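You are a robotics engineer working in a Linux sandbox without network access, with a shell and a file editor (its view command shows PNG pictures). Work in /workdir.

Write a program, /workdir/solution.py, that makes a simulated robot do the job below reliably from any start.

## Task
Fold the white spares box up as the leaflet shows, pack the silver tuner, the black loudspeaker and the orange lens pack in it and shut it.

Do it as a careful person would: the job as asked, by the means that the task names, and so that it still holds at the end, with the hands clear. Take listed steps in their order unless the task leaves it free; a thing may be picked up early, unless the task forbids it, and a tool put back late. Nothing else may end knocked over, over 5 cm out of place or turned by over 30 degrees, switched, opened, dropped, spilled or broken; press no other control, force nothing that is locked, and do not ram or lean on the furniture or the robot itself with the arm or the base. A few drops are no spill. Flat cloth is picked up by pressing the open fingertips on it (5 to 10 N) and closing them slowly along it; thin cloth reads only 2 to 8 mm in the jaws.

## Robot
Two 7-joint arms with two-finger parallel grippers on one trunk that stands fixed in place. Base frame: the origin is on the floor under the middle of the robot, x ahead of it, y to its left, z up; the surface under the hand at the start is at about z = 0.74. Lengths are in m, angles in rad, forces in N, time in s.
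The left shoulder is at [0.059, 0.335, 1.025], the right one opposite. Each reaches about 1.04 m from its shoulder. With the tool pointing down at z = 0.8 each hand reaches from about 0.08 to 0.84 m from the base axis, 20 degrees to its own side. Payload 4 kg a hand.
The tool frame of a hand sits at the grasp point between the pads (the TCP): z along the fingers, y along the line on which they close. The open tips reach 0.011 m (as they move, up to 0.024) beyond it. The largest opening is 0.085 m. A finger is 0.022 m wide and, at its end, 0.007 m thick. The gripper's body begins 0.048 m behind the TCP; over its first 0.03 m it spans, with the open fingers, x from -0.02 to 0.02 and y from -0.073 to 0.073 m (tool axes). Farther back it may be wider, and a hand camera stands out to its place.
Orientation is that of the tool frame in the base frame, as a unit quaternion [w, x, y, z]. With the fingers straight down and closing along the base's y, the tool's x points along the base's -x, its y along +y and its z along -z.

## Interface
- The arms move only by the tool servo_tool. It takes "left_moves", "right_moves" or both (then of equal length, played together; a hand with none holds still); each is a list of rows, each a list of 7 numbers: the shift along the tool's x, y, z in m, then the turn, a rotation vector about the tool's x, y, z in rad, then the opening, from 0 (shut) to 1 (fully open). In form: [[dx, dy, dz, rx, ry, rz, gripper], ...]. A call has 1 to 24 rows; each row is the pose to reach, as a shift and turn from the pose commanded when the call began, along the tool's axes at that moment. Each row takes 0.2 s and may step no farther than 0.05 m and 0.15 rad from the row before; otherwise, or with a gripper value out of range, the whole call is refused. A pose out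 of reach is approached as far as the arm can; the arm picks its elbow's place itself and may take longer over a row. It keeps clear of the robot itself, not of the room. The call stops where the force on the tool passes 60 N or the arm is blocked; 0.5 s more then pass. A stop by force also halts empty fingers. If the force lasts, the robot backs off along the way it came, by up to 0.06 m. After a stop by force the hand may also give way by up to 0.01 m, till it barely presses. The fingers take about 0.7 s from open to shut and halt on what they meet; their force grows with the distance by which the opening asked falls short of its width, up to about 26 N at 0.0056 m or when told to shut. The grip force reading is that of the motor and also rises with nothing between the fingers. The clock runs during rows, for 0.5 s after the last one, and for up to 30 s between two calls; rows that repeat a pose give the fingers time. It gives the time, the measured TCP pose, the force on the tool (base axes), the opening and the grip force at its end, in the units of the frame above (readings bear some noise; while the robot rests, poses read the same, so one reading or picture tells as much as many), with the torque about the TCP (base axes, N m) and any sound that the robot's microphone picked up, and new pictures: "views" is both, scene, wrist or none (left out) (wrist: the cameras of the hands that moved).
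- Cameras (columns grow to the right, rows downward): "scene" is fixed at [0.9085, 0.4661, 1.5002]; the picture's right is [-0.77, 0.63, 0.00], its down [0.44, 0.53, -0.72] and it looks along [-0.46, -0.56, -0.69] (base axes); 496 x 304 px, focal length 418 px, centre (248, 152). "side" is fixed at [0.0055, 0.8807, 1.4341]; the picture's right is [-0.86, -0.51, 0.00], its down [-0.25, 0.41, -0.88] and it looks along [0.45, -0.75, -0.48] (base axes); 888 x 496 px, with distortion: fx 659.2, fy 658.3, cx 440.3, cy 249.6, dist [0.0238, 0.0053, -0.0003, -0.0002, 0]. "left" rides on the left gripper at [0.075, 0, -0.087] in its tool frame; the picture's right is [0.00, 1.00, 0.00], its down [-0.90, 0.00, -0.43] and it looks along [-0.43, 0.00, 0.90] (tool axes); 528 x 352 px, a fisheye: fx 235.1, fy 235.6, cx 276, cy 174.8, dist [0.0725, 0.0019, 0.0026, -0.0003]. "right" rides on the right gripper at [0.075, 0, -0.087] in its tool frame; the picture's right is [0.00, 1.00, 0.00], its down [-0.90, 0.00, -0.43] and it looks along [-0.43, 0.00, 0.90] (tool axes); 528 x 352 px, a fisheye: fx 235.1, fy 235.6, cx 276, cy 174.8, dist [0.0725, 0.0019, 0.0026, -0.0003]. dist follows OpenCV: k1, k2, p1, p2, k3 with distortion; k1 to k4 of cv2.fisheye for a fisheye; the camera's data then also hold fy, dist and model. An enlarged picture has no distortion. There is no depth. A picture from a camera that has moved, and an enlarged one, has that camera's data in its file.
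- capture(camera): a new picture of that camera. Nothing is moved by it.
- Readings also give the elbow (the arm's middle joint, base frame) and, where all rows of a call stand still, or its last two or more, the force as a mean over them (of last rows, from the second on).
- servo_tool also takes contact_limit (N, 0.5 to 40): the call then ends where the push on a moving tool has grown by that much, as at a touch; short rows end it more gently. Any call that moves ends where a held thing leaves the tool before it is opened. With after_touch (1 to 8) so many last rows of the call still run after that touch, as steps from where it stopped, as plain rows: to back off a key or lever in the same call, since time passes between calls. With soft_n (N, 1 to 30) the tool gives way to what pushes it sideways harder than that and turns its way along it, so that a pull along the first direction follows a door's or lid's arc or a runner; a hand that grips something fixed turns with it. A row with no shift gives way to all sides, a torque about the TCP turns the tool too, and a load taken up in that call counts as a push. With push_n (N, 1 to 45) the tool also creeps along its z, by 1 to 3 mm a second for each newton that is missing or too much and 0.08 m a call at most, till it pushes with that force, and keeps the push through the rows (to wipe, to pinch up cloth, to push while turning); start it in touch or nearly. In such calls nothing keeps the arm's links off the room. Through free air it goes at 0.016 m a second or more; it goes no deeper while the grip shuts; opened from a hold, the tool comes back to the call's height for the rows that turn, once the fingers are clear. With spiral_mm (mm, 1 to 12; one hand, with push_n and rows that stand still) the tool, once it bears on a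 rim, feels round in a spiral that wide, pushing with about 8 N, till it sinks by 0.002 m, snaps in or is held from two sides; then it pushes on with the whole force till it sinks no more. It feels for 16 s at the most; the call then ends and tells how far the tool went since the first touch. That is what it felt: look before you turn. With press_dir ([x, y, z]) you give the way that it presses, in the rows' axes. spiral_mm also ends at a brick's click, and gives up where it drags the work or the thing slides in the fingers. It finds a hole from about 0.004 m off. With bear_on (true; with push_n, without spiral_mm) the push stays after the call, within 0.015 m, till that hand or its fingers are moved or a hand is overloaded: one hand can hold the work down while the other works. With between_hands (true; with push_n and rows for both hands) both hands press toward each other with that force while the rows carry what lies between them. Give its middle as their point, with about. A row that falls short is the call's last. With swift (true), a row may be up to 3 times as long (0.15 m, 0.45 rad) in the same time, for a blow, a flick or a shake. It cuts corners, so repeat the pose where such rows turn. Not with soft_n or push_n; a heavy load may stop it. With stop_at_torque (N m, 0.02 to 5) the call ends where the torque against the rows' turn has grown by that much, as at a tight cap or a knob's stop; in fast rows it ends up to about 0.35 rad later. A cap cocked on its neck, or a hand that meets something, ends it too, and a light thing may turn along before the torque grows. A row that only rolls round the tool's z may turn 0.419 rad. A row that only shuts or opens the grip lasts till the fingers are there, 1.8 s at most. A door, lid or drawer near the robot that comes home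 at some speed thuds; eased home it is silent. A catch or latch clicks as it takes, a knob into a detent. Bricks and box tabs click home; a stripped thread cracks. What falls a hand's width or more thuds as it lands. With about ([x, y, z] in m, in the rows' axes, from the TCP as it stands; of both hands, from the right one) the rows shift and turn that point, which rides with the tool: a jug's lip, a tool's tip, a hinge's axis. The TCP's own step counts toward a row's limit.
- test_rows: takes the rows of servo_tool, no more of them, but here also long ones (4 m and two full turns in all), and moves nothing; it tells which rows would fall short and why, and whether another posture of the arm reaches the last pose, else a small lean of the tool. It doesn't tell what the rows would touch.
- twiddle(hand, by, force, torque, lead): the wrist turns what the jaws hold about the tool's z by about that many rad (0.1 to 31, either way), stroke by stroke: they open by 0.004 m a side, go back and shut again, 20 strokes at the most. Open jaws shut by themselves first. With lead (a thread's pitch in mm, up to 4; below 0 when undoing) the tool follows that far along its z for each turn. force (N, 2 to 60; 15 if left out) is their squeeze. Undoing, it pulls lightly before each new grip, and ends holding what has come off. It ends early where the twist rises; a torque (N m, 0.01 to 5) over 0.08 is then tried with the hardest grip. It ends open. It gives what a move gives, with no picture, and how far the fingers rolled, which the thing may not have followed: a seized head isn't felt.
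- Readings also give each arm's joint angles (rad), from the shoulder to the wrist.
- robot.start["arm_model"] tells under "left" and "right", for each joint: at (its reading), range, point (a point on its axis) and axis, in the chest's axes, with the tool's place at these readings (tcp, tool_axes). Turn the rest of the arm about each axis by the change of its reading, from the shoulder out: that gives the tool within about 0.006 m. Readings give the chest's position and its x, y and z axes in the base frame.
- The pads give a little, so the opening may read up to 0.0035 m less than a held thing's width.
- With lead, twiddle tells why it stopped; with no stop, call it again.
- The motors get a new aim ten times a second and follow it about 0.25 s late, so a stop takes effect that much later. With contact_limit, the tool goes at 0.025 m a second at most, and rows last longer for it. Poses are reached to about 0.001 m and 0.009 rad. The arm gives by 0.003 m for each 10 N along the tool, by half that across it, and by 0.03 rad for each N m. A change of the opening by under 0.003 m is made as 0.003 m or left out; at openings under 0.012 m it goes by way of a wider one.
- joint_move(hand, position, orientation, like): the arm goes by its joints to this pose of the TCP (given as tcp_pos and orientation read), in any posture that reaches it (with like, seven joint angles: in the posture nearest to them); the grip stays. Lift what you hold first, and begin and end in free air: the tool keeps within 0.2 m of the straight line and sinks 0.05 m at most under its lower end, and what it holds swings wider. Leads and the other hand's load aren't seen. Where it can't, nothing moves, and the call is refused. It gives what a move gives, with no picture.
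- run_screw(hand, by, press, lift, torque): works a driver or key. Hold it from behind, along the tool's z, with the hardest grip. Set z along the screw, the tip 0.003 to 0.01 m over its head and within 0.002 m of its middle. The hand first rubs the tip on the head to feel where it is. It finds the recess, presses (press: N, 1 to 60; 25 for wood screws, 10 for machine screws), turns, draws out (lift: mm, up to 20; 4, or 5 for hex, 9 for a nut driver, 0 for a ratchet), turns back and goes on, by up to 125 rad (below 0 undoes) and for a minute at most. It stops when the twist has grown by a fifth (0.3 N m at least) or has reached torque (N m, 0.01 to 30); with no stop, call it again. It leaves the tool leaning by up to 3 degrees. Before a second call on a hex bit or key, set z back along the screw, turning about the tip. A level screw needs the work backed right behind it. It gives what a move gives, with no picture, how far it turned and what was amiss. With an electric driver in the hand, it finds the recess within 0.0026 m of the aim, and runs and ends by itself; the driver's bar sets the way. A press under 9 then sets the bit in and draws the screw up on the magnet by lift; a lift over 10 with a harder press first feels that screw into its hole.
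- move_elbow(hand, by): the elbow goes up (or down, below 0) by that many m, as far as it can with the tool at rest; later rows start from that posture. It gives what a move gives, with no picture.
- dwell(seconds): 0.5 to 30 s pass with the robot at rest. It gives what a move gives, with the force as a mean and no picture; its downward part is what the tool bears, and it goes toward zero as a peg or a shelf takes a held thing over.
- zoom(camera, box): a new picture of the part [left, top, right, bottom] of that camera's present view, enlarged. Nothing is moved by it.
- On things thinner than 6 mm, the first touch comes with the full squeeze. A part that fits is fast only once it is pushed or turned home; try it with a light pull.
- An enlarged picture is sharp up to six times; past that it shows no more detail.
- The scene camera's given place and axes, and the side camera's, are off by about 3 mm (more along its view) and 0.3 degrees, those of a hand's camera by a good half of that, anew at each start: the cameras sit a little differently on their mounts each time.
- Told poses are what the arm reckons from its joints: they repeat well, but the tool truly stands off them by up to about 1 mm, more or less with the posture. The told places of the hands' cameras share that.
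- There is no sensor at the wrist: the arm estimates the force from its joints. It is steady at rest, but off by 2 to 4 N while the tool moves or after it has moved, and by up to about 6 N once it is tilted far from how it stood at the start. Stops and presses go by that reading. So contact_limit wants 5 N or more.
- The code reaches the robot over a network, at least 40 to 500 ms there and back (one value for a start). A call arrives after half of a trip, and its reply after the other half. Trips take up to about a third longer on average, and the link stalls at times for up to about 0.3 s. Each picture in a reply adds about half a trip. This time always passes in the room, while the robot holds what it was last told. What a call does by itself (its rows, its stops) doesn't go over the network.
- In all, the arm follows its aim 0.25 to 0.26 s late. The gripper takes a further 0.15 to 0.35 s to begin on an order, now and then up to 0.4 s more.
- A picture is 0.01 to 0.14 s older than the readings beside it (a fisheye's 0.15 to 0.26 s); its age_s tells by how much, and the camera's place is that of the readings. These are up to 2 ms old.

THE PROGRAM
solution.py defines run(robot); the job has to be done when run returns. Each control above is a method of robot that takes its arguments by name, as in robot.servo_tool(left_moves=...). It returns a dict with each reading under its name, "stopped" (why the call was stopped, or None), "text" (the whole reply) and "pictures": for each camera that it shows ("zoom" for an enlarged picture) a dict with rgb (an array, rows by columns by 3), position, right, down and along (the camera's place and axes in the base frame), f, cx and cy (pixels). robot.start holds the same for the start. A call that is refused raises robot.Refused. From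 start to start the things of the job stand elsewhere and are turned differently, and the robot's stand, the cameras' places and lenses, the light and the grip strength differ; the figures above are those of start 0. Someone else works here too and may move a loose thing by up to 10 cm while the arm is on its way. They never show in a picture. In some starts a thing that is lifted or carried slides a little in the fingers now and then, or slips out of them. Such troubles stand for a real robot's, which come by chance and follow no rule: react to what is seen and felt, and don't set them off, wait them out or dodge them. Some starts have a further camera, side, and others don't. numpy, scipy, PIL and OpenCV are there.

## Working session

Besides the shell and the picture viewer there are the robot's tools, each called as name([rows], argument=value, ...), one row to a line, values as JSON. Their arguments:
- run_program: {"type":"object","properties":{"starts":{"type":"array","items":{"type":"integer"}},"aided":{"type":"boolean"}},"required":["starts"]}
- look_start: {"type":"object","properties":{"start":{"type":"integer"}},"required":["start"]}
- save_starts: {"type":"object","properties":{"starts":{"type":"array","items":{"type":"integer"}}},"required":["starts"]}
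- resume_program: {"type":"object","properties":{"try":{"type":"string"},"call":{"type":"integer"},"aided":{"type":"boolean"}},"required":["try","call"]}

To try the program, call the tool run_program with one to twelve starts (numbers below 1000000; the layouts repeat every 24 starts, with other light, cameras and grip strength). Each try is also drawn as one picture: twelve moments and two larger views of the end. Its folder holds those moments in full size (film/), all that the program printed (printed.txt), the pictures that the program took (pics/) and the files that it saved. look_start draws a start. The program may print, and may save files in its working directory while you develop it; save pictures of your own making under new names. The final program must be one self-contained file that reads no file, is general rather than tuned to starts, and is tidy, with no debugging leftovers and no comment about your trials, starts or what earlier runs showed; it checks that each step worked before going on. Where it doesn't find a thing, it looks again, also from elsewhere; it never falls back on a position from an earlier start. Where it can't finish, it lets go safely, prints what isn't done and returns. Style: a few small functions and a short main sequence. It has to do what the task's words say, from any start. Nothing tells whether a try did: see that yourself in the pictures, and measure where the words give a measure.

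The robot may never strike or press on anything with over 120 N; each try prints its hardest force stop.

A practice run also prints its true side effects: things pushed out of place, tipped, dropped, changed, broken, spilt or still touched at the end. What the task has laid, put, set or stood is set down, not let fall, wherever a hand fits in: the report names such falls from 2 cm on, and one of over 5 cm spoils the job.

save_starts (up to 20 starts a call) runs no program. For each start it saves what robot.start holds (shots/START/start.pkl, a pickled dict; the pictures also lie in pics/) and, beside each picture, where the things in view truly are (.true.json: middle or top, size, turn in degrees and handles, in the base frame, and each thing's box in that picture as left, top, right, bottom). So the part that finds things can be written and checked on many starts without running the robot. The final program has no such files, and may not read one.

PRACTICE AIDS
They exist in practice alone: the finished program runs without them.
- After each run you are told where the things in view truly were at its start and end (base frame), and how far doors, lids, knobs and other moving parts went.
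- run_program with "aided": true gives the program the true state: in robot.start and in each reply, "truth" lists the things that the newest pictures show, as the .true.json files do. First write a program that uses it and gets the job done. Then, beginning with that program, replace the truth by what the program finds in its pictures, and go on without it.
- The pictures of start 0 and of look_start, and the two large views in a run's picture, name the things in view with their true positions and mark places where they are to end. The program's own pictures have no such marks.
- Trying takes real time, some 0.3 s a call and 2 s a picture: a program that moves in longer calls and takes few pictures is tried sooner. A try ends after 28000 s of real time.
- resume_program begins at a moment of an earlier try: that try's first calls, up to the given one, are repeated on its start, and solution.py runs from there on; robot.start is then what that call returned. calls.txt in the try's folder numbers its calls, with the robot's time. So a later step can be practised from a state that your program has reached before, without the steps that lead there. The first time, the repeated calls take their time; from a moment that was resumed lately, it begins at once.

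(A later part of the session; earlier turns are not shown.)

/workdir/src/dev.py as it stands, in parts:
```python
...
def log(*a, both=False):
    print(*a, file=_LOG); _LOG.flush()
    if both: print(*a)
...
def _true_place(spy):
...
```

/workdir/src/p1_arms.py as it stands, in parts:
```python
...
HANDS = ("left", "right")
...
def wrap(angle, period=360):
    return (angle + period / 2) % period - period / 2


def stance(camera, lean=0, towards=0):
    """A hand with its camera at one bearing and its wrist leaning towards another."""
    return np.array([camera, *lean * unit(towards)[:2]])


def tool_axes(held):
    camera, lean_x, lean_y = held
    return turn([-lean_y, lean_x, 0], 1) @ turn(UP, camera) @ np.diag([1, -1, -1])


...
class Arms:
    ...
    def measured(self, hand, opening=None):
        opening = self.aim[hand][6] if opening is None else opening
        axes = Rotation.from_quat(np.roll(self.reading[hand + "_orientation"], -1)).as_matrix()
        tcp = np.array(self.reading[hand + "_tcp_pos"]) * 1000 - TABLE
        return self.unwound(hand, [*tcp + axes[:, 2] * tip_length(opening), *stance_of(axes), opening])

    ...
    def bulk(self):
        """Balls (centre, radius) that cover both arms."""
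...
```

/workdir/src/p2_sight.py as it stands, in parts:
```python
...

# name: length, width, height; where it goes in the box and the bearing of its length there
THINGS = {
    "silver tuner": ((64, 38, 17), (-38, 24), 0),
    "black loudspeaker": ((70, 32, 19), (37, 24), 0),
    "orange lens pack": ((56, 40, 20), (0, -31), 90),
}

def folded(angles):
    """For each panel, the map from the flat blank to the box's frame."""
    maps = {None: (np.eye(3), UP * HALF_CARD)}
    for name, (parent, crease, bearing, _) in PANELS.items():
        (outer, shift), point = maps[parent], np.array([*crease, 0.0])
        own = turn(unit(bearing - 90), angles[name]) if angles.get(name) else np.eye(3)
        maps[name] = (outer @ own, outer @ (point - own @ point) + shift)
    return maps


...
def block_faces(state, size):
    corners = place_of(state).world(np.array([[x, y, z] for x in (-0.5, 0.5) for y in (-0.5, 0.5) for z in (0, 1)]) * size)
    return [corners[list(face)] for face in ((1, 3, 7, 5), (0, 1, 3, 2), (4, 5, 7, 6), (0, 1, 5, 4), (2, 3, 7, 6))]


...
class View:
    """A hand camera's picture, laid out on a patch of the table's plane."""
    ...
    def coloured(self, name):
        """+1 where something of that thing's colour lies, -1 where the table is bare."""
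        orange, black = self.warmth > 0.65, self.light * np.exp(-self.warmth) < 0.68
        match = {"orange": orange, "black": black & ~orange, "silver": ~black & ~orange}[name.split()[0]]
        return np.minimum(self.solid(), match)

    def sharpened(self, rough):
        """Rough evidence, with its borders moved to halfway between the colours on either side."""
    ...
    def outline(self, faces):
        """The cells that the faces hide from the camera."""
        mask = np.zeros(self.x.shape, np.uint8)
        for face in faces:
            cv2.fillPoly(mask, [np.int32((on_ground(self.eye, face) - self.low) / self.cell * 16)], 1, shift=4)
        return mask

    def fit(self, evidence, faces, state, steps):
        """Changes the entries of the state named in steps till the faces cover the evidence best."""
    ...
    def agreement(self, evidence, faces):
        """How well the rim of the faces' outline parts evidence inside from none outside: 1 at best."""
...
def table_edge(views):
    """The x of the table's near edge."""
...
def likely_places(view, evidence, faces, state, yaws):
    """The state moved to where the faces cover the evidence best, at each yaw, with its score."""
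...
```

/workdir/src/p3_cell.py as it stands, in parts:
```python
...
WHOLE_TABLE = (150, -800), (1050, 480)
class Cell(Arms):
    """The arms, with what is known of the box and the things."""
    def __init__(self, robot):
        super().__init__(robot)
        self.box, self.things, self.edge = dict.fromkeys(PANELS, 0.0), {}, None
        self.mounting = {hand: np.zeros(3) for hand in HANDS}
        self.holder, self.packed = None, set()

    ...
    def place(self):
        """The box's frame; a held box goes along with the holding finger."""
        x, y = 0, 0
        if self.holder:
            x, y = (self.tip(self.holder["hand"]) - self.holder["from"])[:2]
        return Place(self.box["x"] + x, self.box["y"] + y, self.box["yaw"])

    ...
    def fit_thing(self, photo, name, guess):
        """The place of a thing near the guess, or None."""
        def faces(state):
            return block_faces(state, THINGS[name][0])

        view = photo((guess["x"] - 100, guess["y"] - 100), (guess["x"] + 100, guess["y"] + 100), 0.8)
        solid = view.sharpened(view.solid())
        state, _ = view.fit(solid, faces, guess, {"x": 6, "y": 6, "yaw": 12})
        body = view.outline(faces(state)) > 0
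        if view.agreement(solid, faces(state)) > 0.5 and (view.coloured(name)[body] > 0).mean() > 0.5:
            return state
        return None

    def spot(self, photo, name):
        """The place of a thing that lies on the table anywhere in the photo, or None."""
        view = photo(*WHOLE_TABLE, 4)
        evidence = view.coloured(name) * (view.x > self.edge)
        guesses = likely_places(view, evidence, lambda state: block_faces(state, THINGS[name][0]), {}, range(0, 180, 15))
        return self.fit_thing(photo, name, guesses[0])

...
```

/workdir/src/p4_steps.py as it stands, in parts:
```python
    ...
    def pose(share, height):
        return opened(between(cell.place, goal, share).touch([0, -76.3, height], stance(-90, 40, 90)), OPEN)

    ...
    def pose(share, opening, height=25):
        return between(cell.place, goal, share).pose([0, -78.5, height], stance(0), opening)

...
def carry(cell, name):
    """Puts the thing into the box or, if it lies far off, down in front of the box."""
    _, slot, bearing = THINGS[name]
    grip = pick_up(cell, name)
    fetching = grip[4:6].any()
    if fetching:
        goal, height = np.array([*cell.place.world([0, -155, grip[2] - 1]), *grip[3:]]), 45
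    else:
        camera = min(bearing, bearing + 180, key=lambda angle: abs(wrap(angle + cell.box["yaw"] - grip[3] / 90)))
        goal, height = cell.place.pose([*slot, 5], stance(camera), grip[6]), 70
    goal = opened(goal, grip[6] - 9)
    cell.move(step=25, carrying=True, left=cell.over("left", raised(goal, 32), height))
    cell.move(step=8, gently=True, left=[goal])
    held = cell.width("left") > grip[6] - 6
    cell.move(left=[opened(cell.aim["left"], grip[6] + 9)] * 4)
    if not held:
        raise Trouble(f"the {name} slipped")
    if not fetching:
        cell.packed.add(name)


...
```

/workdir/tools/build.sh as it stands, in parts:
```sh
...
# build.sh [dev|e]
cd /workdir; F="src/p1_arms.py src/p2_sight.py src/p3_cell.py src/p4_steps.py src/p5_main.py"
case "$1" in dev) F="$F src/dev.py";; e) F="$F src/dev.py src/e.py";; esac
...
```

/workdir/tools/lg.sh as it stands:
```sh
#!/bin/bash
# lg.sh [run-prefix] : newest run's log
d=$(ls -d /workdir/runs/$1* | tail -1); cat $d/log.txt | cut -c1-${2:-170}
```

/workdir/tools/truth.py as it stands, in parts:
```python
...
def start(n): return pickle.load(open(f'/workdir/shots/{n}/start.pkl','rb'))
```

resume_program(try="085_start1", call=187, aided=true)

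```text
start 1: the program ran to its end; ended at 523 s after 53 calls; force stops 0; side effects: none; picture: runs/086_start1/film.png
truly, at the start (base frame, m): white spares box middle [0.618, -0.093, 0.741], turned 133.0 degrees; silver tuner middle [0.617, 0.163, 0.748], turned 37.0 degrees; white spares box inside top [0.617, -0.094, 0.743], turned 133.0 degrees; black loudspeaker middle [0.713, 0.167, 0.749], turned 62.0 degrees; orange lens pack middle [0.5, 0.091, 0.75], turned -46.0 degrees; black panel frame middle [0.516, 0.415, 0.744], turned -90.0 degrees; white spares box right front ear middle [0.622, 0.062, 0.741], turned to -0.0 degrees (shut 90.0, open 0.0); white spares box right back ear middle [0.465, -0.083, 0.741], turned to 0.0 degrees (shut 90.0, open 0.0); white spares box right lid wing middle [0.395, -0.162, 0.741], turned to 0.0 degrees (shut 90.0, open 0.0); white spares box right side middle [0.543, -0.011, 0.741], turned to 0.0 degrees (shut 90.0, open 0.0); white spares box back wall middle [0.54, -0.165, 0.741], turned to -0.0 degrees (shut 90.0, open 0.0); white spares box lid middle [0.466, -0.234, 0.741], turned to 0.0 degrees (shut 90.0, open 0.0); small diffuser middle [0.696, 0.405, 0.761], turned -90.0 degrees; white spares box lid flap middle [0.396, -0.299, 0.741], turned to 0.0 degrees (shut 90.0, open 0.0); white spares box left lid wing middle [0.533, -0.31, 0.741], turned to 0.0 degrees (shut 90.0, open 0.0); white spares box left back ear middle [0.616, -0.246, 0.741], turned to 0.0 degrees (shut 90.0, open 0.0)
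truly, at the end (base frame, m): white spares box middle [0.56, -0.091, 0.741], turned 180.0 degrees; silver tuner middle [0.6, -0.113, 0.751], turned 0.0 degrees; white spares box inside top [0.56, -0.092, 0.743], turned 180.0 degrees; black loudspeaker middle [0.523, -0.113, 0.752], turned 0.0 degrees; orange lens pack middle [0.56, -0.062, 0.753], turned -90.0 degrees; white spares box right lid wing middle [0.481, -0.283, 0.809], turned to 98.8 degrees (shut 90.0, open 0.0); white spares box right back ear middle [0.501, -0.17, 0.766], turned to 86.7 degrees (shut 90.0, open 0.0); white spares box wall top middle [0.561, -0.012, 0.791], turned to 84.5 degrees (shut 90.0, open 0.0); white spares box lid middle [0.56, -0.288, 0.791], turned to -0.9 degrees (shut 90.0, open 0.0); white spares box left back ear middle [0.62, -0.17, 0.766], turned to 88.2 degrees (shut 90.0, open 0.0); white spares box back wall middle [0.56, -0.195, 0.751], turned to 23.6 degrees (shut 90.0, open 0.0); white spares box right side middle [0.474, -0.09, 0.766], turned to 89.2 degrees (shut 90.0, open 0.0); white spares box left lid wing middle [0.639, -0.284, 0.809], turned to 99.5 degrees (shut 90.0, open 0.0); white spares box front wall middle [0.561, -0.009, 0.766], turned to 89.4 degrees (shut 90.0, open 0.0); white spares box inner wall middle [0.561, -0.016, 0.767], turned to 94.6 degrees (shut 90.0, open 0.0); white spares box lid flap middle [0.56, -0.363, 0.84], turned to 52.9 degrees (shut 90.0, open 0.0)
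truly, parts that move: white spares box right front ear turns from 90 (shut) to 0 (open) degrees: -0 at the start, -0 to -0 on the way, -0 at the end; white spares box right back ear turns from 90 (shut) to 0 (open) degrees: 0 at the start, 0 to 87.3 on the way, 86.7 at the end; white spares box right lid wing turns from 90 (shut) to 0 (open) degrees: 0 at the start, 0 to 168.1 on the way, 98.8 at the end; white spares box right side turns from 90 (shut) to 0 (open) degrees: 0 at the start, 0 to 89.3 on the way, 89.2 at the end; white spares box back wall turns from 90 (shut) to 0 (open) degrees: -0 at the start, -0 to 26.7 on the way, 23.6 at the end; white spares box lid turns from 90 (shut) to 0 (open) degrees: 0 at the start, -0.9 to 0.1 on the way, -0.9 at the end; white spares box lid flap turns from 90 (shut) to 0 (open) degrees: 0 at the start, 0 to 101.1 on the way, 52.9 at the end; white spares box left lid wing turns from 90 (shut) to 0 (open) degrees: 0 at the start, 0 to 170.1 on the way, 99.5 at the end
carry: the silver tuner is no longer there
carry: the silver tuner is no longer there
```

```bash
cd /workdir; sh tools/lg.sh "" 200; ls runs/086*/pics
```

```text
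resumed {'base': 0, 'front wall': 89, 'wall top': 84, 'inner wall': 0, 'back wall': 24, 'lid': -1, 'flap': 53, 'near side': 89, 'near front ear': 0, 'near back ear': 87, 'near wing': 99, 'far side': 8
[2] 418s pack:955: L[15,-291,150]F[-1,1,-2]w0 R[1,329,201]F[0,1,1]w0 box[0,0,1]y0t0 NW=99 BW=24 WT=84 FW=100 F=53 FW=89 IW=95 FFE=90 
[4] 427s search:549: L[-30,-201,260]F[-1,0,-2]w0 R[1,329,201]F[0,0,1]w0 box[0,0,1]y0t0 NBE=87 FBE=88 
[5] THING silver tuner guess 618,172 at 618,160,35 err 1.0,-3.0,-2
[5] THING black loudspeaker guess 718,176 at 714,165,62 err 0.5,-2.2,-0
[5] THING orange lens pack guess 498,96 at 500,88,132 err -0.1,-3.2,-2
[6] 433s pick_up:852: L[60,-179,75]F[-1,-1,-2]w85 R[1,329,201]F[0,0,2]w0 box[0,0,1]y0t0 NS=89 FS=89 
[7] THING orange lens pack guess 500,88 at 498,92,135 err -1.6,1.2,1
[8] 435s pick_up:859: L[63,-185,31]F[0,0,-3]w68 R[1,329,201]F[0,0,2]w0 box[0,0,1]y0t0 
[9] 437s pick_up:860: L[62,-185,4]F[0,-2,-2]w68 R[1,329,201]F[0,0,2]w0 box[0,0,1]y0t0 
[10] 439s pick_up:863: L[62,-185,4]F[1,0,-4]w40g23 R[1,329,201]F[0,0,2]w0 box[0,0,1]y0t0 
[11] 442s carry:881: L[0,-33,31]F[1,-1,0]w40g23 R[1,329,201]F[0,0,2]w0 box[0,0,1]y0t0 
[12] 444s carry:882: L[0,-32,7]F[2,-3,4]w40g23 R[1,329,201]F[0,0,2]w0 box[0,1,1]y0t0 
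[13] 446s carry:884: L[0,-33,4]F[-1,-1,-1]w50 R[1,329,201]F[0,0,2]w0 box[0,1,1]y0t0 
[14] 448s let_go:585: L[1,-34,90]F[1,0,-1]w50 R[2,329,201]F[0,1,0]w0 box[0,1,1]y0t0 
[15] 449s pack:955: L[1,-34,89]F[1,0,-2]w50 R[1,330,201]F[-1,1,1]w0 box[0,1,1]y0t0 
[17] 456s search:549: L[-30,-201,260]F[0,0,-1]w0 R[1,329,201]F[-1,0,1]w0 box[0,1,1]y0t0 
[18] THING silver tuner guess 618,172 at 618,160,35 err 1.0,-3.0,-2
[18] THING black loudspeaker guess 718,176 at 714,165,62 err 0.5,-2.2,-0
[19] 459s pick_up:852: L[-58,-252,74]F[2,-2,-1]w85 R[1,329,201]F[-1,0,2]w0 box[0,1,1]y0t0 
[20] THING silver tuner guess 618,160 true [0.617, 0.163, 0.748]
[21] 461s let_go:585: L[-57,-253,90]F[1,0,-1]w85 R[2,329,201]F[0,1,1]w0 box[0,1,1]y0t0 
[22] 462s pack:955: L[-58,-253,90]F[0,0,-1]w85 R[1,329,200]F[0,0,1]w0 box[0,1,1]y0t0 
[23] 465s search:549: L[-30,-201,260]F[1,-3,-2]w0 R[1,329,200]F[0,0,1]w0 box[0,1,1]y0t0 
[24] THING silver tuner guess 618,172 at 618,160,34 err 1.0,-2.6,-2
[24] THING black loudspeaker guess 718,176 at 714,165,62 err 0.5,-2.2,-0
[25] 468s pick_up:852: L[-57,-252,74]F[0,0,0]w85 R[1,329,200]F[0,1,1]w0 box[0,1,1]y0t0 
[26] THING silver tuner guess 618,160 true [0.617, 0.163, 0.748]
[27] 470s let_go:585: L[-57,-253,90]F[1,0,-2]w85 R[2,329,201]F[0,0,2]w0 box[0,1,1]y0t0 
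[28] 471s pack:955: L[-58,-253,90]F[0,0,-3]w85 R[1,329,201]F[-1,1,0]w0 box[0,1,1]y0t0 
[29] 474s search:549: L[-30,-201,260]F[1,-2,-2]w0 R[1,329,201]F[0,2,1]w0 box[0,1,1]y0t0 
[30] THING silver tuner guess 618,172 at 618,160,35 err 1.0,-3.0,-2
[30] THING black loudspeaker guess 718,180 at 714,166,62 err 0.5,-1.2,-0
[31] 477s pick_up:852: L[-57,-252,74]F[0,0,-2]w85 R[1,329,201]F[0,2,1]w0 box[0,1,1]y0t0 
[32] THING silver tuner guess 618,160 at 615,161,36 err -1.6,-2.2,-1
[33] 479s pick_up:859: L[-55,-252,33]F[0,-2,-1]w66 R[1,329,201]F[0,1,1]w0 box[0,1,1]y0t0 
[34] 481s pick_up:860: L[-55,-252,4]F[1,0,-1]w66 R[1,329,201]F[0,1,1]w0 box[0,1,1]y0t0 
[35] 483s pick_up:863: L[-55,-253,4]F[2,1,-1]w38g19 R[1,329,201]F[0,1,1]w0 box[0,1,1]y0t0 
[36] 487s carry:881: L[-37,22,30]F[0,-2,-1]w38g19 R[1,329,201]F[-1,1,1]w0 box[0,1,1]y0t0 
[37] 489s carry:882: L[-38,23,7]F[2,-2,2]w38g19 R[1,329,201]F[-1,1,1]w0 box[0,1,1]y0t0 
[38] 491s carry:884: L[-37,22,3]F[0,1,-3]w47 R[1,329,201]F[-1,1,1]w0 box[0,1,1]y0t0 
[39] 492s let_go:585: L[-37,21,89]F[0,-1,-2]w47 R[2,329,201]F[0,1,1]w0 box[0,1,1]y0t0 
[40] 493s pack:955: L[-37,21,89]F[-1,-2,-3]w47 R[1,329,200]F[0,0,1]w0 box[0,1,1]y0t0 
[41] 497s search:549: L[-30,-201,259]F[0,0,-4]w0 R[1,329,200]F[-1,1,1]w0 box[0,1,1]y0t0 
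[42] THING black loudspeaker guess 718,176 at 714,166,62 err 0.5,-1.5,-0
[43] 500s pick_up:852: L[-153,-257,74]F[1,-3,0]w85 R[1,329,201]F[0,2,1]w0 box[0,1,1]y0t0 
[44] THING black loudspeaker guess 714,166 at 714,167,62 err 0.5,-0.4,-0
[45] 502s pick_up:859: L[-153,-258,32]F[1,0,-3]w60 R[1,329,201]F[1,2,0]w0 box[0,1,1]y0t0 
[46] 504s pick_up:860: L[-153,-258,4]F[0,-1,-1]w60 R[1,329,201]F[1,2,0]w0 box[0,1,1]y0t0 
[47] 507s pick_up:863: L[-153,-258,4]F[1,-1,-1]w32g24 R[1,329,201]F[1,2,0]w0 box[0,1,1]y0t0 
[48] 511s carry:881: L[38,23,31]F[0,0,-1]w32g24 R[1,329,201]F[0,1,1]w0 box[0,1,1]y0t0 
[49] 513s carry:882: L[37,23,7]F[0,-2,3]w32g23 R[1,329,201]F[0,1,1]w0 box[0,1,1]y0t0 
[50] 515s carry:884: L[38,22,4]F[-1,-1,-1]w41 R[1,329,201]F[0,1,1]w0 box[0,1,1]y0t0 
[51] 517s let_go:585: L[38,21,89]F[0,-2,-1]w41 R[3,328,201]F[0,1,1]w0 box[0,1,1]y0t0 
[52] 523s inspect:493: L[-1,-270,150]F[1,1,-3]w0 R[26,70,219]F[-1,0,0]w0 box[0,1,1]y0t0 
[53] FIT inspect:495 q0.65 at 562.7,-88.7,179.5 err 2.3,1.9,-0.1 BW 24(24) NW 100(99) FW 100(100) F 53(53) 
235_right.json
235_right.png
236_right.json
236_right.png
241_left.json
241_left.png
243_left.json
243_left.png
255_left.json
255_left.png
257_left.json
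257_left.png
261_left.json
261_left.png
263_left.json
263_left.png
268_left.json
268_left.png
270_left.json
270_left.png
281_left.json
281_left.png
283_left.json
283_left.png
292_right.json
292_right.png
```

```bash
cd /workdir/runs/086_start1/pics; python3 - <<'E'
from PIL import Image
fs=['241_left','243_left','257_left','263_left','283_left','292_right']
ims=[Image.open(f+'.png').convert('RGB') for f in fs]
W=Image.new('RGB',(528*3,352*2))
for i,im in enumerate(ims): W.paste(im,((i%3)*528,(i//3)*352))
W.save('/workdir/view/a.png')
E
```

```text
(no output)
```

View /workdir/view/a.png

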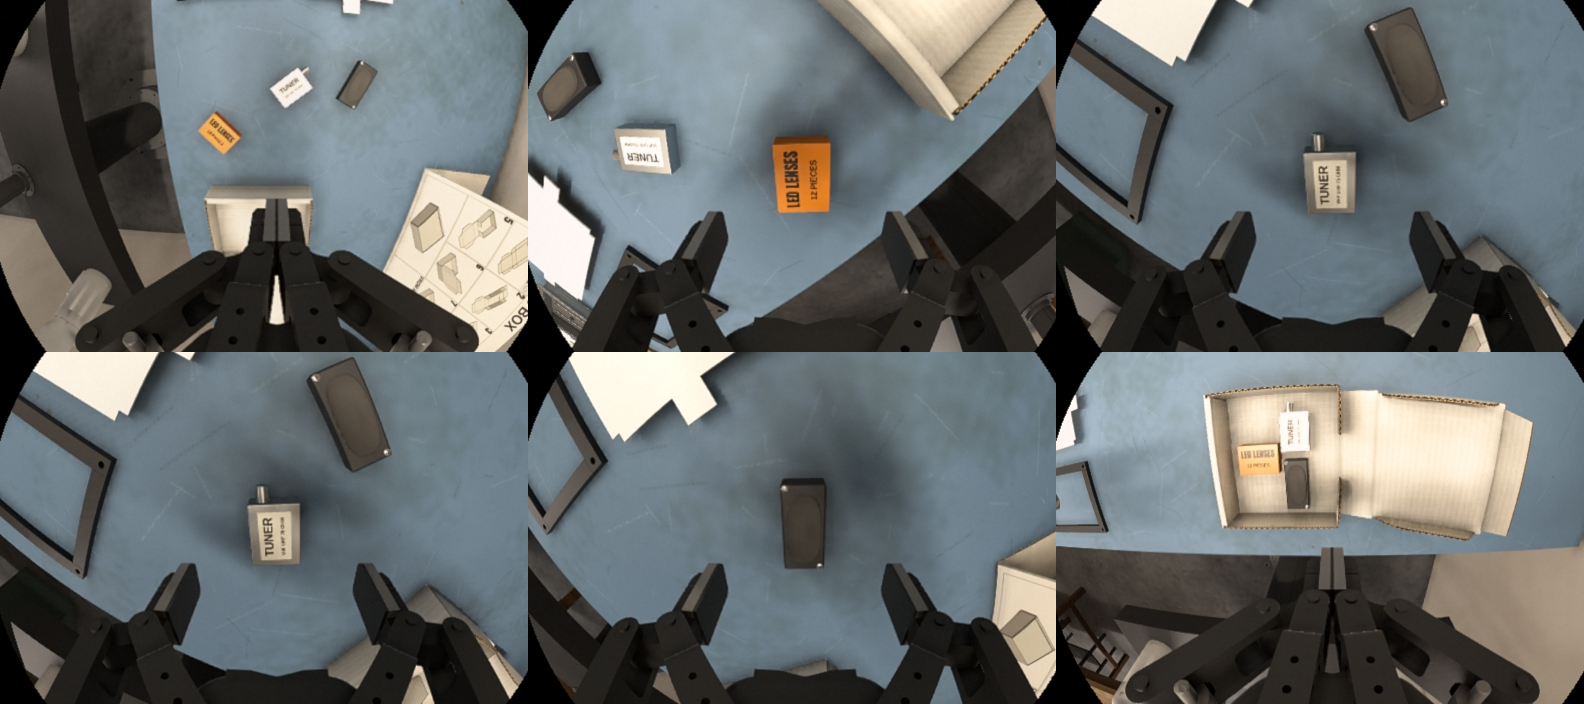

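```bash
cd /workdir
ls tools; cat runs/086_start1/pics/257_left.json | head -40; tail -3 runs/086_start1/calls.txt; sed -n 1,40p tools/vis*.py 2>/dev/null
```

```text
build.sh
cam.py
l2.sh
lay.py
lg.sh
mont.py
pr.sh
t1.py
t2.py
top.py
truth.py
zz.py
{"position": [0.6791, 0.2042, 0.913], "right": [0.5807, -0.814, -0.0054], "down": [-0.7355, -0.5275, 0.4253], "along": [-0.3491, -0.243, -0.905], "f": 235.1, "cx": 276.0, "cy": 174.8, "fy": 235.6, "dist": [0.0725, 0.0019, 0.0026, -0.0003], "model": "fisheye", "age_s": 0.206}238 516.9 s servo_tool
239 522.7 s servo_tool
240 523.1 s capture
```

```bash
cd /workdir; cat >> src/dev.py <<'E'
import pickle as _pickle
def _photo(self, hand):
    picture = self.robot.capture(camera=hand)["pictures"][hand]
    balls, mounting = self.bulk(), tool_axes(self.measured(hand)[3:6]) @ self.mounting[hand]
    spy = self.robot; tp = _true_place(spy)
    _pickle.dump(dict(picture={k: v for k, v in picture.items()}, balls=balls, mounting=mounting, box=dict(self.box), things=dict(self.things), edge=self.edge, hand=hand, caller=_sys._getframe(1).f_code.co_name,
                      truth={n: spy.T[n] for n in spy.T}, fresh=set(spy.fresh), place=tp and (tp.x, tp.y, tp.yaw)), open(f"photo{spy.n:03d}.pkl", "wb"))
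    return lambda low, high, cell: View(picture, balls, low, high, cell, mounting)
Cell.photo = _photo
E
cat > tools/off.py <<'E'
"""offline helpers: from off import *"""
import json, pickle, glob, sys, os
from PIL import Image
for f in ("p1_arms", "p2_sight", "p3_cell", "p4_steps", "p5_main"):
    exec(compile(open(f"/workdir/src/{f}.py").read(), f, "exec"))
def load_png(path):
    p = json.load(open(path[:-4] + ".json")); p["rgb"] = np.array(Image.open(path).convert("RGB")); return p
def photo_of(picture, balls=(), mounting=0):
    return lambda low, high, cell: View(picture, balls, low, high, cell, mounting)
def load(path):
    d = pickle.load(open(path, "rb")); c = Cell.__new__(Cell); c.box, c.things, c.edge, c.holder = d["box"], d["things"], d["edge"], None
    return d, c, photo_of(d["picture"], d["balls"], d["mounting"])
def tile(view, maps, faces=None):
    ims = [np.uint8(np.clip(view.rgb[..., ::-1], 0, 255)).copy()] + [np.uint8(127 + 127 * np.clip(m, -1, 1))[..., None].repeat(3, 2) for m in maps]
    if faces is not None:
        m = view.outline(faces); rim = m > cv2.erode(m, np.ones((3, 3)))
        for i in ims: i[rim] = (0, 0, 255)
    return np.hstack([i.transpose(1, 0, 2)[::-1, ::-1] for i in ims])
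def sheet(tiles, cols=1, name="a"):
    h, w = max(t.shape[0] for t in tiles), max(t.shape[1] for t in tiles); rows = -(-len(tiles) // cols)
    W = np.zeros((rows * h, cols * w, 3), np.uint8)
    for i, t in enumerate(tiles): W[i // cols * h:i // cols * h + t.shape[0], i % cols * w:i % cols * w + t.shape[1]] = t
    cv2.imwrite(f"/workdir/view/{name}.png", W)
E
cat > tools/t3.py <<'E'
from off import *
T=[]
for f,name,g in (("257_left","silver tuner",(618,160,35)),("283_left","black loudspeaker",(714,166,62)),("243_left","orange lens pack",(500,88,132)),("241_left","silver tuner",(618,160,35))):
    ph=photo_of(load_png(f"/workdir/runs/086_start1/pics/{f}.png")); guess=dict(zip(("x","y","yaw"),g))
    view=ph((g[0]-100,g[1]-100),(g[0]+100,g[1]+100),0.8); faces=lambda s: block_faces(s,THINGS[name][0])
    solid=view.sharpened(view.solid()); st,_=view.fit(solid,faces,guess,{"x":6,"y":6,"yaw":12}); body=view.outline(faces(st))>0
    print(name,st,view.agreement(solid,faces(st)),(view.coloured(name)[body]>0).mean(), "warm",np.percentile(view.warmth[body],[10,50,90]).round(2),"light",np.percentile(view.light[body],[10,50,90]).round(2))
    T.append(tile(view,[view.solid(),solid,view.coloured(name),view.warmth*3],faces(st)))
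sheet(T)
E
cd tools; python3 t3.py
```

```text
silver tuner {'x': 615.375, 'y': 160, 'yaw': 35.75} 0.49439188838005066 0.7267825044937088 warm [0.07 0.4  0.46] light [0.56 1.4  2.13]
black loudspeaker {'x': 713.625, 'y': 166.75, 'yaw': 62} 0.843997061252594 0.9179614667495338 warm [0.18 0.43 0.46] light [0.46 0.62 0.68]
orange lens pack {'x': 497.75, 'y': 93.25, 'yaw': 135.0} 0.8219361305236816 0.972897568752491 warm [1.12 1.78 2.1 ] light [0.81 1.63 1.95]
silver tuner {'x': 617.25, 'y': 160, 'yaw': 36.5} 0.6243840456008911 0.860803324099723 warm [0.09 0.2  0.29] light [0.91 1.77 1.85]
```

View /workdir/view/a.png

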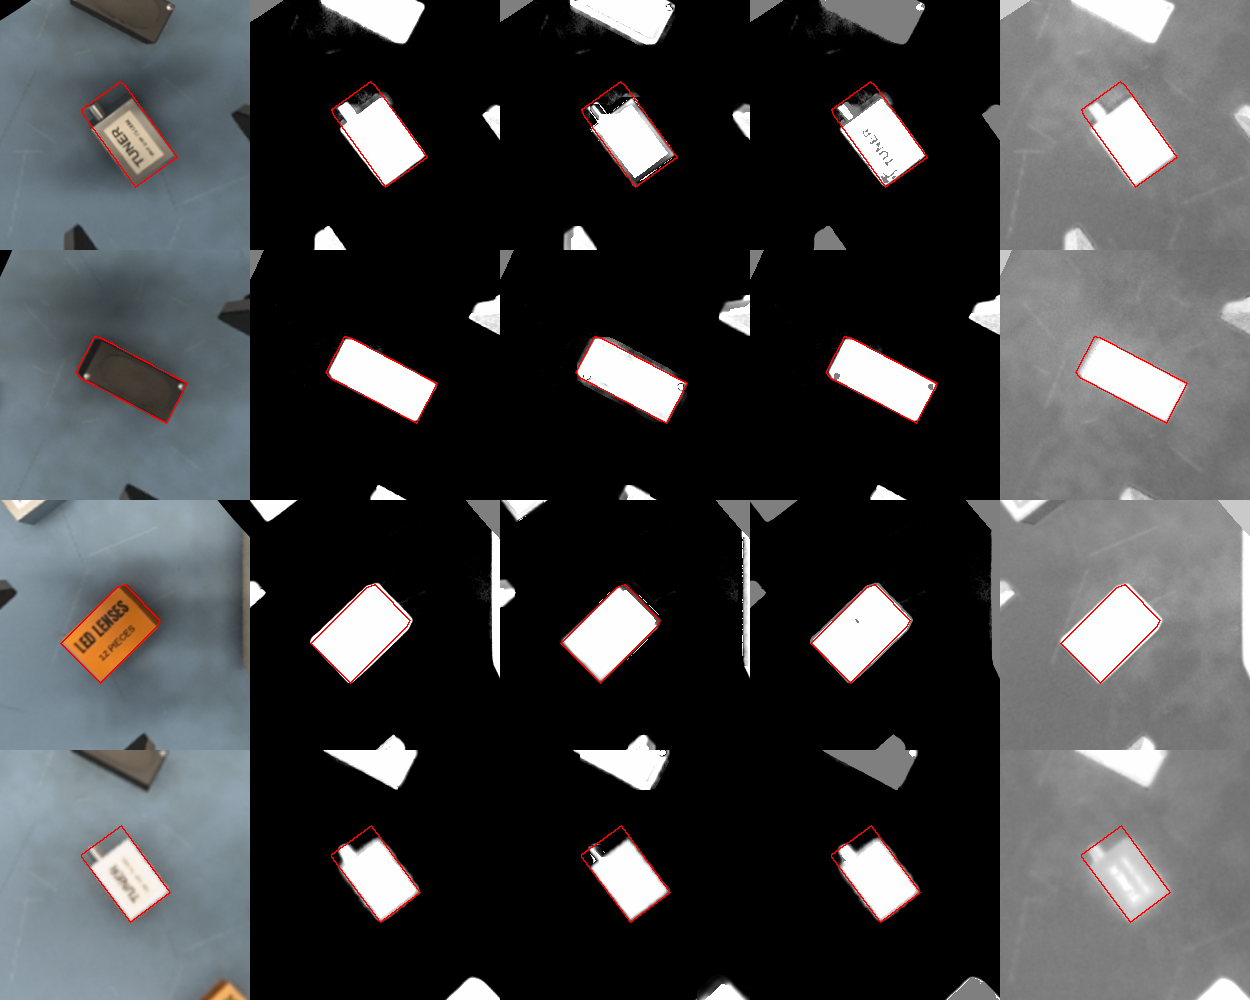

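```bash
cd /workdir; python3 - <<'E'
s=open('src/p2_sight.py').read()
a=s.index("# name: length, width, height;"); b=s.index("def folded")
s=s[:a]+'''# name: length, width and height of the body; where it goes in the box
THINGS = {
    "silver tuner": ((52, 38, 17), (-33, -18)),
    "black loudspeaker": ((70, 32, 19), (0, 40)),
    "orange lens pack": ((56, 40, 20), (38, -18)),
}


'''+s[b:]
open('src/p2_sight.py','w').write(s)
s=open('src/p3_cell.py').read()
s=s.replace("solid = view.sharpened(view.solid())","solid = view.solid()")
open('src/p3_cell.py','w').write(s)
s=open('src/p4_steps.py').read()
s=s.replace("    _, slot, bearing = THINGS[name]\n","")
s=s.replace('''        camera = min(bearing, bearing + 180, key=lambda angle: abs(wrap(angle + cell.box["yaw"] - grip[3] / 90)))
        goal, height = cell.place.pose([*slot, 5], stance(camera), grip[6]), 70
''','''        goal, height = cell.place.pose([*THINGS[name][1], 5], stance(180)), 70
''')
open('src/p4_steps.py','w').write(s)
E
cat > tools/t4.py <<'E'
from off import *
T=[]
for n in range(24):
    st=pickle.load(open(f"/workdir/shots/{n}/start.pkl","rb"))
    class R: start=st
    c=Cell(R); balls=c.bulk(); views=[View(st["pictures"][h],balls,*WHOLE_TABLE,4) for h in HANDS]; c.edge=table_edge(views)
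    tr=json.load(open(glob.glob(f"/workdir/shots/{n}/pics/*left.true.json")[0])); tr=tr if isinstance(tr,list) else tr.get("things",tr)
    tr={t["name"]:t for t in tr}
    ph=photo_of(st["pictures"]["left"],balls); out=f"{n} e{c.edge:.0f} "
    for name in THINGS:
        s=c.spot(ph,name); t=tr.get(name)
        if s and t:
            v=ph((s["x"]-100,s["y"]-100),(s["x"]+100,s["y"]+100),0.8); f=block_faces(s,THINGS[name][0])
            out+=f"| {s['x']-t['centre'][0]*1000:5.0f} {s['y']-t['centre'][1]*1000:5.0f} {wrap(s['yaw']-t['yaw'],180):4.0f} q{v.agreement(v.solid(),f):.2f} c{(v.coloured(name)[v.outline(f)>0]>0).mean():.2f} "
        else: out+=f"| {'found' if s else 'none'} {'true' if t else 'unseen'} {t['centre'][:2] if t else ''} "
    print(out)
E
cd tools; python3 t3.py; python3 t4.py
```

```text
silver tuner {'x': 615.0, 'y': 160, 'yaw': 35} 0.58910071849823 0.8051732320835311 warm [0.11 0.43 0.47] light [0.54 1.51 2.14]
black loudspeaker {'x': 713.625, 'y': 166.75, 'yaw': 62} 0.843997061252594 0.9179614667495338 warm [0.18 0.43 0.46] light [0.46 0.62 0.68]
orange lens pack {'x': 497.75, 'y': 93.25, 'yaw': 135.0} 0.8219361305236816 0.972897568752491 warm [1.12 1.78 2.1 ] light [0.81 1.63 1.95]
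silver tuner {'x': 613.875, 'y': 157.0, 'yaw': 35} 0.8064483404159546 0.9868608968866038 warm [0.18 0.21 0.29] light [1.35 1.82 1.86]
0 e396 |     3    -8   -1 q0.81 c0.99 | none true [0.691, 0.078] |     2    -2    2 q0.58 c0.95 
1 e400 |     2    -3   -2 q0.62 c0.83 |     2     0    1 q0.64 c0.83 |     2    -0    2 q0.74 c0.89 
2 e348 |    -0    -3   -1 q0.77 c0.95 |     4     2    2 q0.75 c0.85 |     1     2    1 q0.62 c0.88 
3 e344 |     4    -2   -0 q0.74 c0.97 |    -5    -1    5 q0.61 c0.81 | none true [0.525, 0.049] 
4 e348 |     8     4  -19 q0.50 c0.81 |     3     2    1 q0.59 c0.81 |     4     1   -6 q0.69 c0.90 
5 e348 |     8    -6   -3 q0.68 c0.90 | none true [0.695, -0.048] | none true [0.672, 0.052] 
6 e296 |    -5    -3   -1 q0.72 c0.99 |     1    -3   -3 q0.70 c0.83 |     2    -3    4 q0.55 c0.84 
7 e344 |     1    -6    1 q0.71 c0.93 |     2     1    2 q0.68 c0.85 | none true [0.676, 0.073] 
8 e348 |    -0    -2    0 q0.73 c0.93 |    -1     3   -0 q0.79 c0.87 |    -3     2    0 q0.77 c0.66 
9 e396 |    -2    -3   -4 q0.58 c0.85 |    -6     2   -5 q0.57 c0.81 | none true [0.71, 0.128] 
10 e396 |     6    -6    2 q0.63 c0.83 |     0    -2   -1 q0.76 c0.87 | none true [0.726, 0.119] 
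11 e396 |     6    -1   -1 q0.79 c0.94 |     0     2   -1 q0.75 c0.84 |     1     2   -8 q0.60 c0.87 
12 e296 |     2    -1   -4 q0.76 c0.93 |     1    -2    2 q0.74 c0.83 |     2    -1    1 q0.54 c0.93 
13 e348 |     3     2   -1 q0.71 c1.00 |    -2     2    1 q0.74 c0.87 | none true [0.704, 0.177] 
14 e448 |     3    -1   -2 q0.78 c0.85 |     1     0   -2 q0.68 c0.82 |     1    -1   10 q0.52 c0.81 
15 e344 |   203   -76  -87 q0.66 c0.57 | none true [0.443, 0.066] | none true [0.63, 0.024] 
16 e448 |     2    -2   -1 q0.64 c0.87 |     1    -0    0 q0.69 c0.85 |     5     1    6 q0.58 c0.87 
17 e448 | none true [0.774, -0.064] |    -0     1   -0 q0.64 c0.84 |    -6     0    4 q0.70 c0.76 
18 e396 |     6    -4    1 q0.77 c0.91 | none true [0.679, 0.177] |    -0    -3    3 q0.69 c0.93 
19 e496 | none true [0.731, 0.062] |     5     2    0 q0.52 c0.80 | none true [0.631, 0.024] 
20 e396 |     7     1    0 q0.73 c0.95 |     2     2   -1 q0.66 c0.81 |     2     1    9 q0.50 c0.90 
21 e348 |    -4    -8    1 q0.81 c0.99 |    -5     0    2 q0.52 c0.76 |    -4    -2    8 q0.55 c0.91 
22 e448 |     6     3    0 q0.67 c0.87 |     5     0    2 q0.78 c0.58 |     5     4    1 q0.67 c0.50 
23 e444 | none true [0.556, 0.004] | none true [0.761, 0.003] | none true [0.535, 0.084] 
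```

```bash
cd /workdir/tools; cat > t5.py <<'E'
from off import *
T=[]
for n,name in ((15,"silver tuner"),(22,"orange lens pack"),(22,"black loudspeaker"),(3,"orange lens pack"),(0,"black loudspeaker"),(9,"orange lens pack"),(18,"black loudspeaker"),(4,"silver tuner"),(23,"orange lens pack"),(8,"orange lens pack")):
    st=pickle.load(open(f"/workdir/shots/{n}/start.pkl","rb"))
    class R: start=st
    c=Cell(R); balls=c.bulk(); views=[View(st["pictures"][h],balls,*WHOLE_TABLE,4) for h in HANDS]; c.edge=table_edge(views)
    ph=photo_of(st["pictures"]["left"],balls)
    view = ph(*WHOLE_TABLE, 4); ev = view.coloured(name) * (view.x > c.edge)
    faces=lambda s: block_faces(s,THINGS[name][0])
    g = likely_places(view, ev, faces, {}, range(0, 180, 15))[0]
    view=ph((g["x"]-100,g["y"]-100),(g["x"]+100,g["y"]+100),1.3)
    solid=view.solid(); st,_=view.fit(solid,faces,g,{"x":6,"y":6,"yaw":12}); body=view.outline(faces(st))>0
    print(n,name,st,round(view.agreement(solid,faces(st)),2),(view.coloured(name)[body]>0).mean().round(2), "warm",np.percentile(view.warmth[body],[10,50,90]).round(2),"light",np.percentile(view.light[body],[10,50,90]).round(2))
    T.append(tile(view,[solid,view.coloured(name),view.warmth*2],faces(st)))
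sheet(T,2)
E
python3 t5.py
```

```text
15 silver tuner {'x': 933.0, 'y': -91.75, 'yaw': 192.0} 0.65 0.58 warm [0.22 0.3  0.43] light [1.1  1.56 1.56]
22 orange lens pack {'x': 760.0, 'y': 205.125, 'yaw': 132.0} 0.7 0.5 warm [0.41 0.69 1.28] light [1.02 1.36 1.54]
22 black loudspeaker {'x': 670.75, 'y': 167.25, 'yaw': 105} 0.77 0.57 warm [0.08 0.34 0.41] light [0.29 0.69 0.85]
3 orange lens pack {'x': 522.0, 'y': 47.0, 'yaw': 0} 0.64 0.4 warm [0.44 0.61 0.95] light [1.01 1.37 1.47]
0 black loudspeaker {'x': 532.5, 'y': 67.0, 'yaw': 39.0} 0.41 0.01 warm [0.16 1.1  1.32] light [0.97 1.7  1.95]
9 orange lens pack {'x': 570.0, 'y': 236.0, 'yaw': 72.0} 0.4 0.0 warm [0.04 0.21 0.22] light [0.81 1.4  1.41]
18 black loudspeaker {'x': 460.0, 'y': 173.75, 'yaw': 33} 0.4 0.03 warm [0.15 1.22 1.48] light [0.88 1.65 1.93]
4 silver tuner {'x': 691.625, 'y': 228.0, 'yaw': 66.0} 0.48 0.82 warm [0.04 0.31 0.35] light [0.9  1.48 1.93]
23 orange lens pack {'x': 533.625, 'y': 80.75, 'yaw': 171.0} 0.7 0.29 warm [0.41 0.57 0.73] light [1.18 1.66 1.7 ]
8 orange lens pack {'x': 689.0, 'y': 34.0, 'yaw': 93.75} 0.79 0.64 warm [0.56 1.13 1.59] light [1.   1.47 1.67]
```

View /workdir/view/a.png

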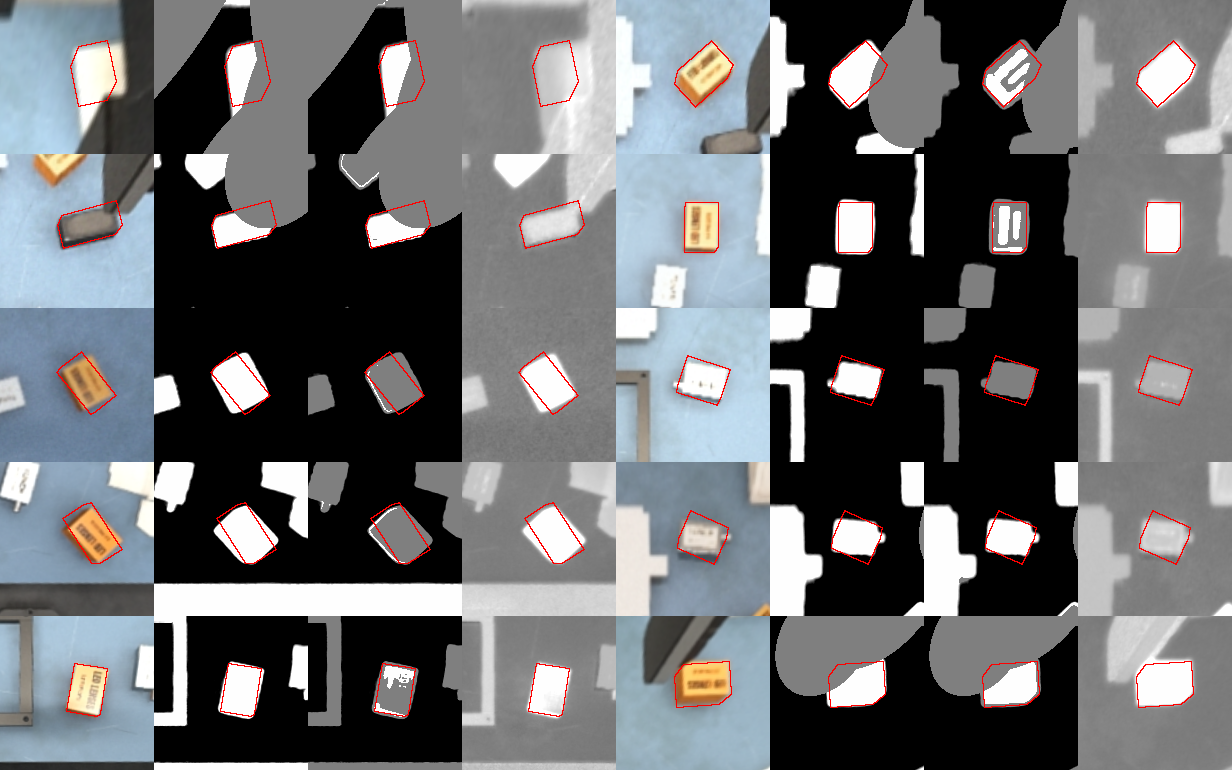

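```bash
cd /workdir/tools; cat > t6.py <<'E'
from off import *
rows=[]
for n in range(24):
    st=pickle.load(open(f"/workdir/shots/{n}/start.pkl","rb"))
    class R: start=st
    c=Cell(R); balls=c.bulk(); out=f"{n:2d} "
    tr=json.load(open(glob.glob(f"/workdir/shots/{n}/pics/*left.true.json")[0])); tr=tr if isinstance(tr,list) else tr.get("things",tr)
    tr={t["name"]:t for t in tr}
    for name in THINGS:
        t=tr.get(name)
        if not t: out+="|"+" "*44; continue
        s=dict(x=t["centre"][0]*1000,y=t["centre"][1]*1000,yaw=t["yaw"])
        try: v=View(st["pictures"]["left"],balls,(s["x"]-100,s["y"]-100),(s["x"]+100,s["y"]+100),1)
        except Trouble: out+="|"+" "*44; continue
        L,W,H=THINGS[name][0]; m=(v.outline(block_faces(s,(L-8,W-8,H))[:1])>0)&v.seen
        if m.sum()<300: out+="|"+" "*44; continue
        tb=(v.blue+v.warmth)[0,0]; rgb=np.median(v.rgb[m],axis=0); tred=(v.red/v.light)[0,0]
        out+=f"|t{tb:.2f} {tred:3.0f} w{np.median(v.warmth[m]):.2f} k{np.median((v.light*np.exp(-v.warmth))[m]):.2f} {rgb[0]:3.0f},{rgb[1]:3.0f},{rgb[2]:3.0f} g{np.log(rgb[1]/rgb[2]):5.2f} "
    print(out)
E
python3 t6.py
```

```text
 0 |t0.35 109 w0.33 k1.38 212,213,214 g-0.00 |t0.35 110 w0.41 k0.51  85, 81, 80 g 0.02 |t0.36 109 w1.17 k0.55 201,149, 86 g 0.55 
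 1 |t0.17 167 w0.22 k1.23 255,252,242 g 0.04 |t0.18 156 w0.41 k0.56 131,119,104 g 0.14 |t0.17 152 w0.88 k0.67 253,207,121 g 0.54 
 2 |t0.20 149 w0.21 k1.40 256,255,254 g 0.01 |t0.19 154 w0.40 k0.46 106, 94, 86 g 0.09 |t0.20 151 w1.07 k0.57 248,187,104 g 0.59 
 3 |t0.22 166 w0.21 k1.22 250,253,252 g 0.00 |t0.22 154 w0.40 k0.56 130,120,108 g 0.10 |t0.21 173 w0.66 k0.74 245,218,158 g 0.32 
 4 |t0.21 123 w0.32 k1.25 214,203,189 g 0.07 |t0.22 121 w0.41 k0.53  96, 87, 79 g 0.09 |t0.21 129 w1.22 k0.51 223,159, 81 g 0.68 
 5 |t0.26 168 w0.26 k1.16 255,254,254 g 0.00 |                                            |t0.25 154 w0.94 k0.62 247,198,123 g 0.48 
 6 |t0.22 146 w0.22 k1.31 241,240,239 g 0.00 |t0.24 139 w0.41 k0.52 108,100, 91 g 0.10 |t0.21 154 w0.88 k0.63 234,190,120 g 0.46 
 7 |t0.23 142 w0.23 k1.37 246,248,245 g 0.01 |t0.23 147 w0.40 k0.53 116,107, 97 g 0.10 |t0.23 140 w1.04 k0.59 236,182,103 g 0.57 
 8 |t0.21 152 w0.21 k1.35 256,256,255 g 0.00 |t0.20 160 w0.40 k0.52 125,116,103 g 0.12 |t0.22 154 w1.19 k0.49 245,187, 95 g 0.68 
 9 |t0.21 182 w0.21 k1.13 255,255,254 g 0.00 |t0.21 158 w0.40 k0.58 138,127,113 g 0.12 |                                            
10 |t0.30 124 w0.29 k1.42 235,239,238 g 0.00 |t0.30 124 w0.41 k0.51  95, 93, 86 g 0.08 |                                            
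11 |t0.33 137 w0.33 k1.34 253,255,254 g 0.00 |t0.32 147 w0.39 k0.53 114,112,106 g 0.06 |t0.32 132 w1.24 k0.52 235,180, 95 g 0.64 
12 |t0.30 139 w0.31 k1.33 253,252,248 g 0.02 |t0.30 142 w0.41 k0.52 111,104, 99 g 0.04 |t0.29 140 w1.16 k0.54 248,187,101 g 0.62 
13 |t0.23 121 w0.28 k1.58 255,253,241 g 0.05 |t0.22 122 w0.42 k0.55 103, 93, 85 g 0.10 |t0.22 120 w1.43 k0.49 232,157, 72 g 0.77 
14 |t0.29 156 w0.30 k1.11 235,232,230 g 0.01 |t0.28 159 w0.40 k0.53 126,116,111 g 0.04 |t0.29 144 w0.95 k0.62 229,187,119 g 0.45 
15 |                                            |t0.22 202 w0.37 k0.60 175,165,151 g 0.09 |t0.20 206 w0.61 k0.66 250,230,165 g 0.33 
16 |t0.35 118 w0.36 k1.27 217,220,215 g 0.03 |t0.34 131 w0.40 k0.54 106,105,100 g 0.05 |t0.36 109 w1.44 k0.47 213,154, 73 g 0.74 
17 |                                            |t0.15 161 w0.42 k0.53 130,113, 99 g 0.13 |t0.14 142 w0.97 k0.60 217,168, 98 g 0.54 
18 |t0.28 141 w0.28 k1.37 255,255,255 g 0.00 |t0.28 141 w0.41 k0.53 114,107,100 g 0.07 |t0.28 132 w1.31 k0.48 244,169, 84 g 0.70 
19 |                                            |t0.33 151 w0.39 k0.56 126,124,118 g 0.05 |t0.32 157 w0.91 k0.59 231,201,128 g 0.45 
20 |t0.21 152 w0.23 k1.32 254,251,247 g 0.02 |t0.22 151 w0.41 k0.54 124,111,101 g 0.09 |t0.21 146 w1.08 k0.56 246,182,101 g 0.59 
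21 |t0.38 114 w0.36 k1.33 218,222,222 g-0.00 |t0.40 106 w0.40 k0.55  87, 89, 87 g 0.02 |t0.38 110 w1.33 k0.50 205,152, 80 g 0.64 
22 |t0.24 176 w0.21 k1.13 246,251,253 g-0.01 |t0.25 176 w0.39 k0.54 140,131,121 g 0.08 |t0.24 167 w0.72 k0.69 242,212,147 g 0.37 
23 |t0.25 157 w0.25 k1.26 255,256,255 g 0.00 |t0.25 154 w0.40 k0.56 130,122,110 g 0.10 |t0.24 151 w0.59 k0.90 253,230,172 g 0.29 
```

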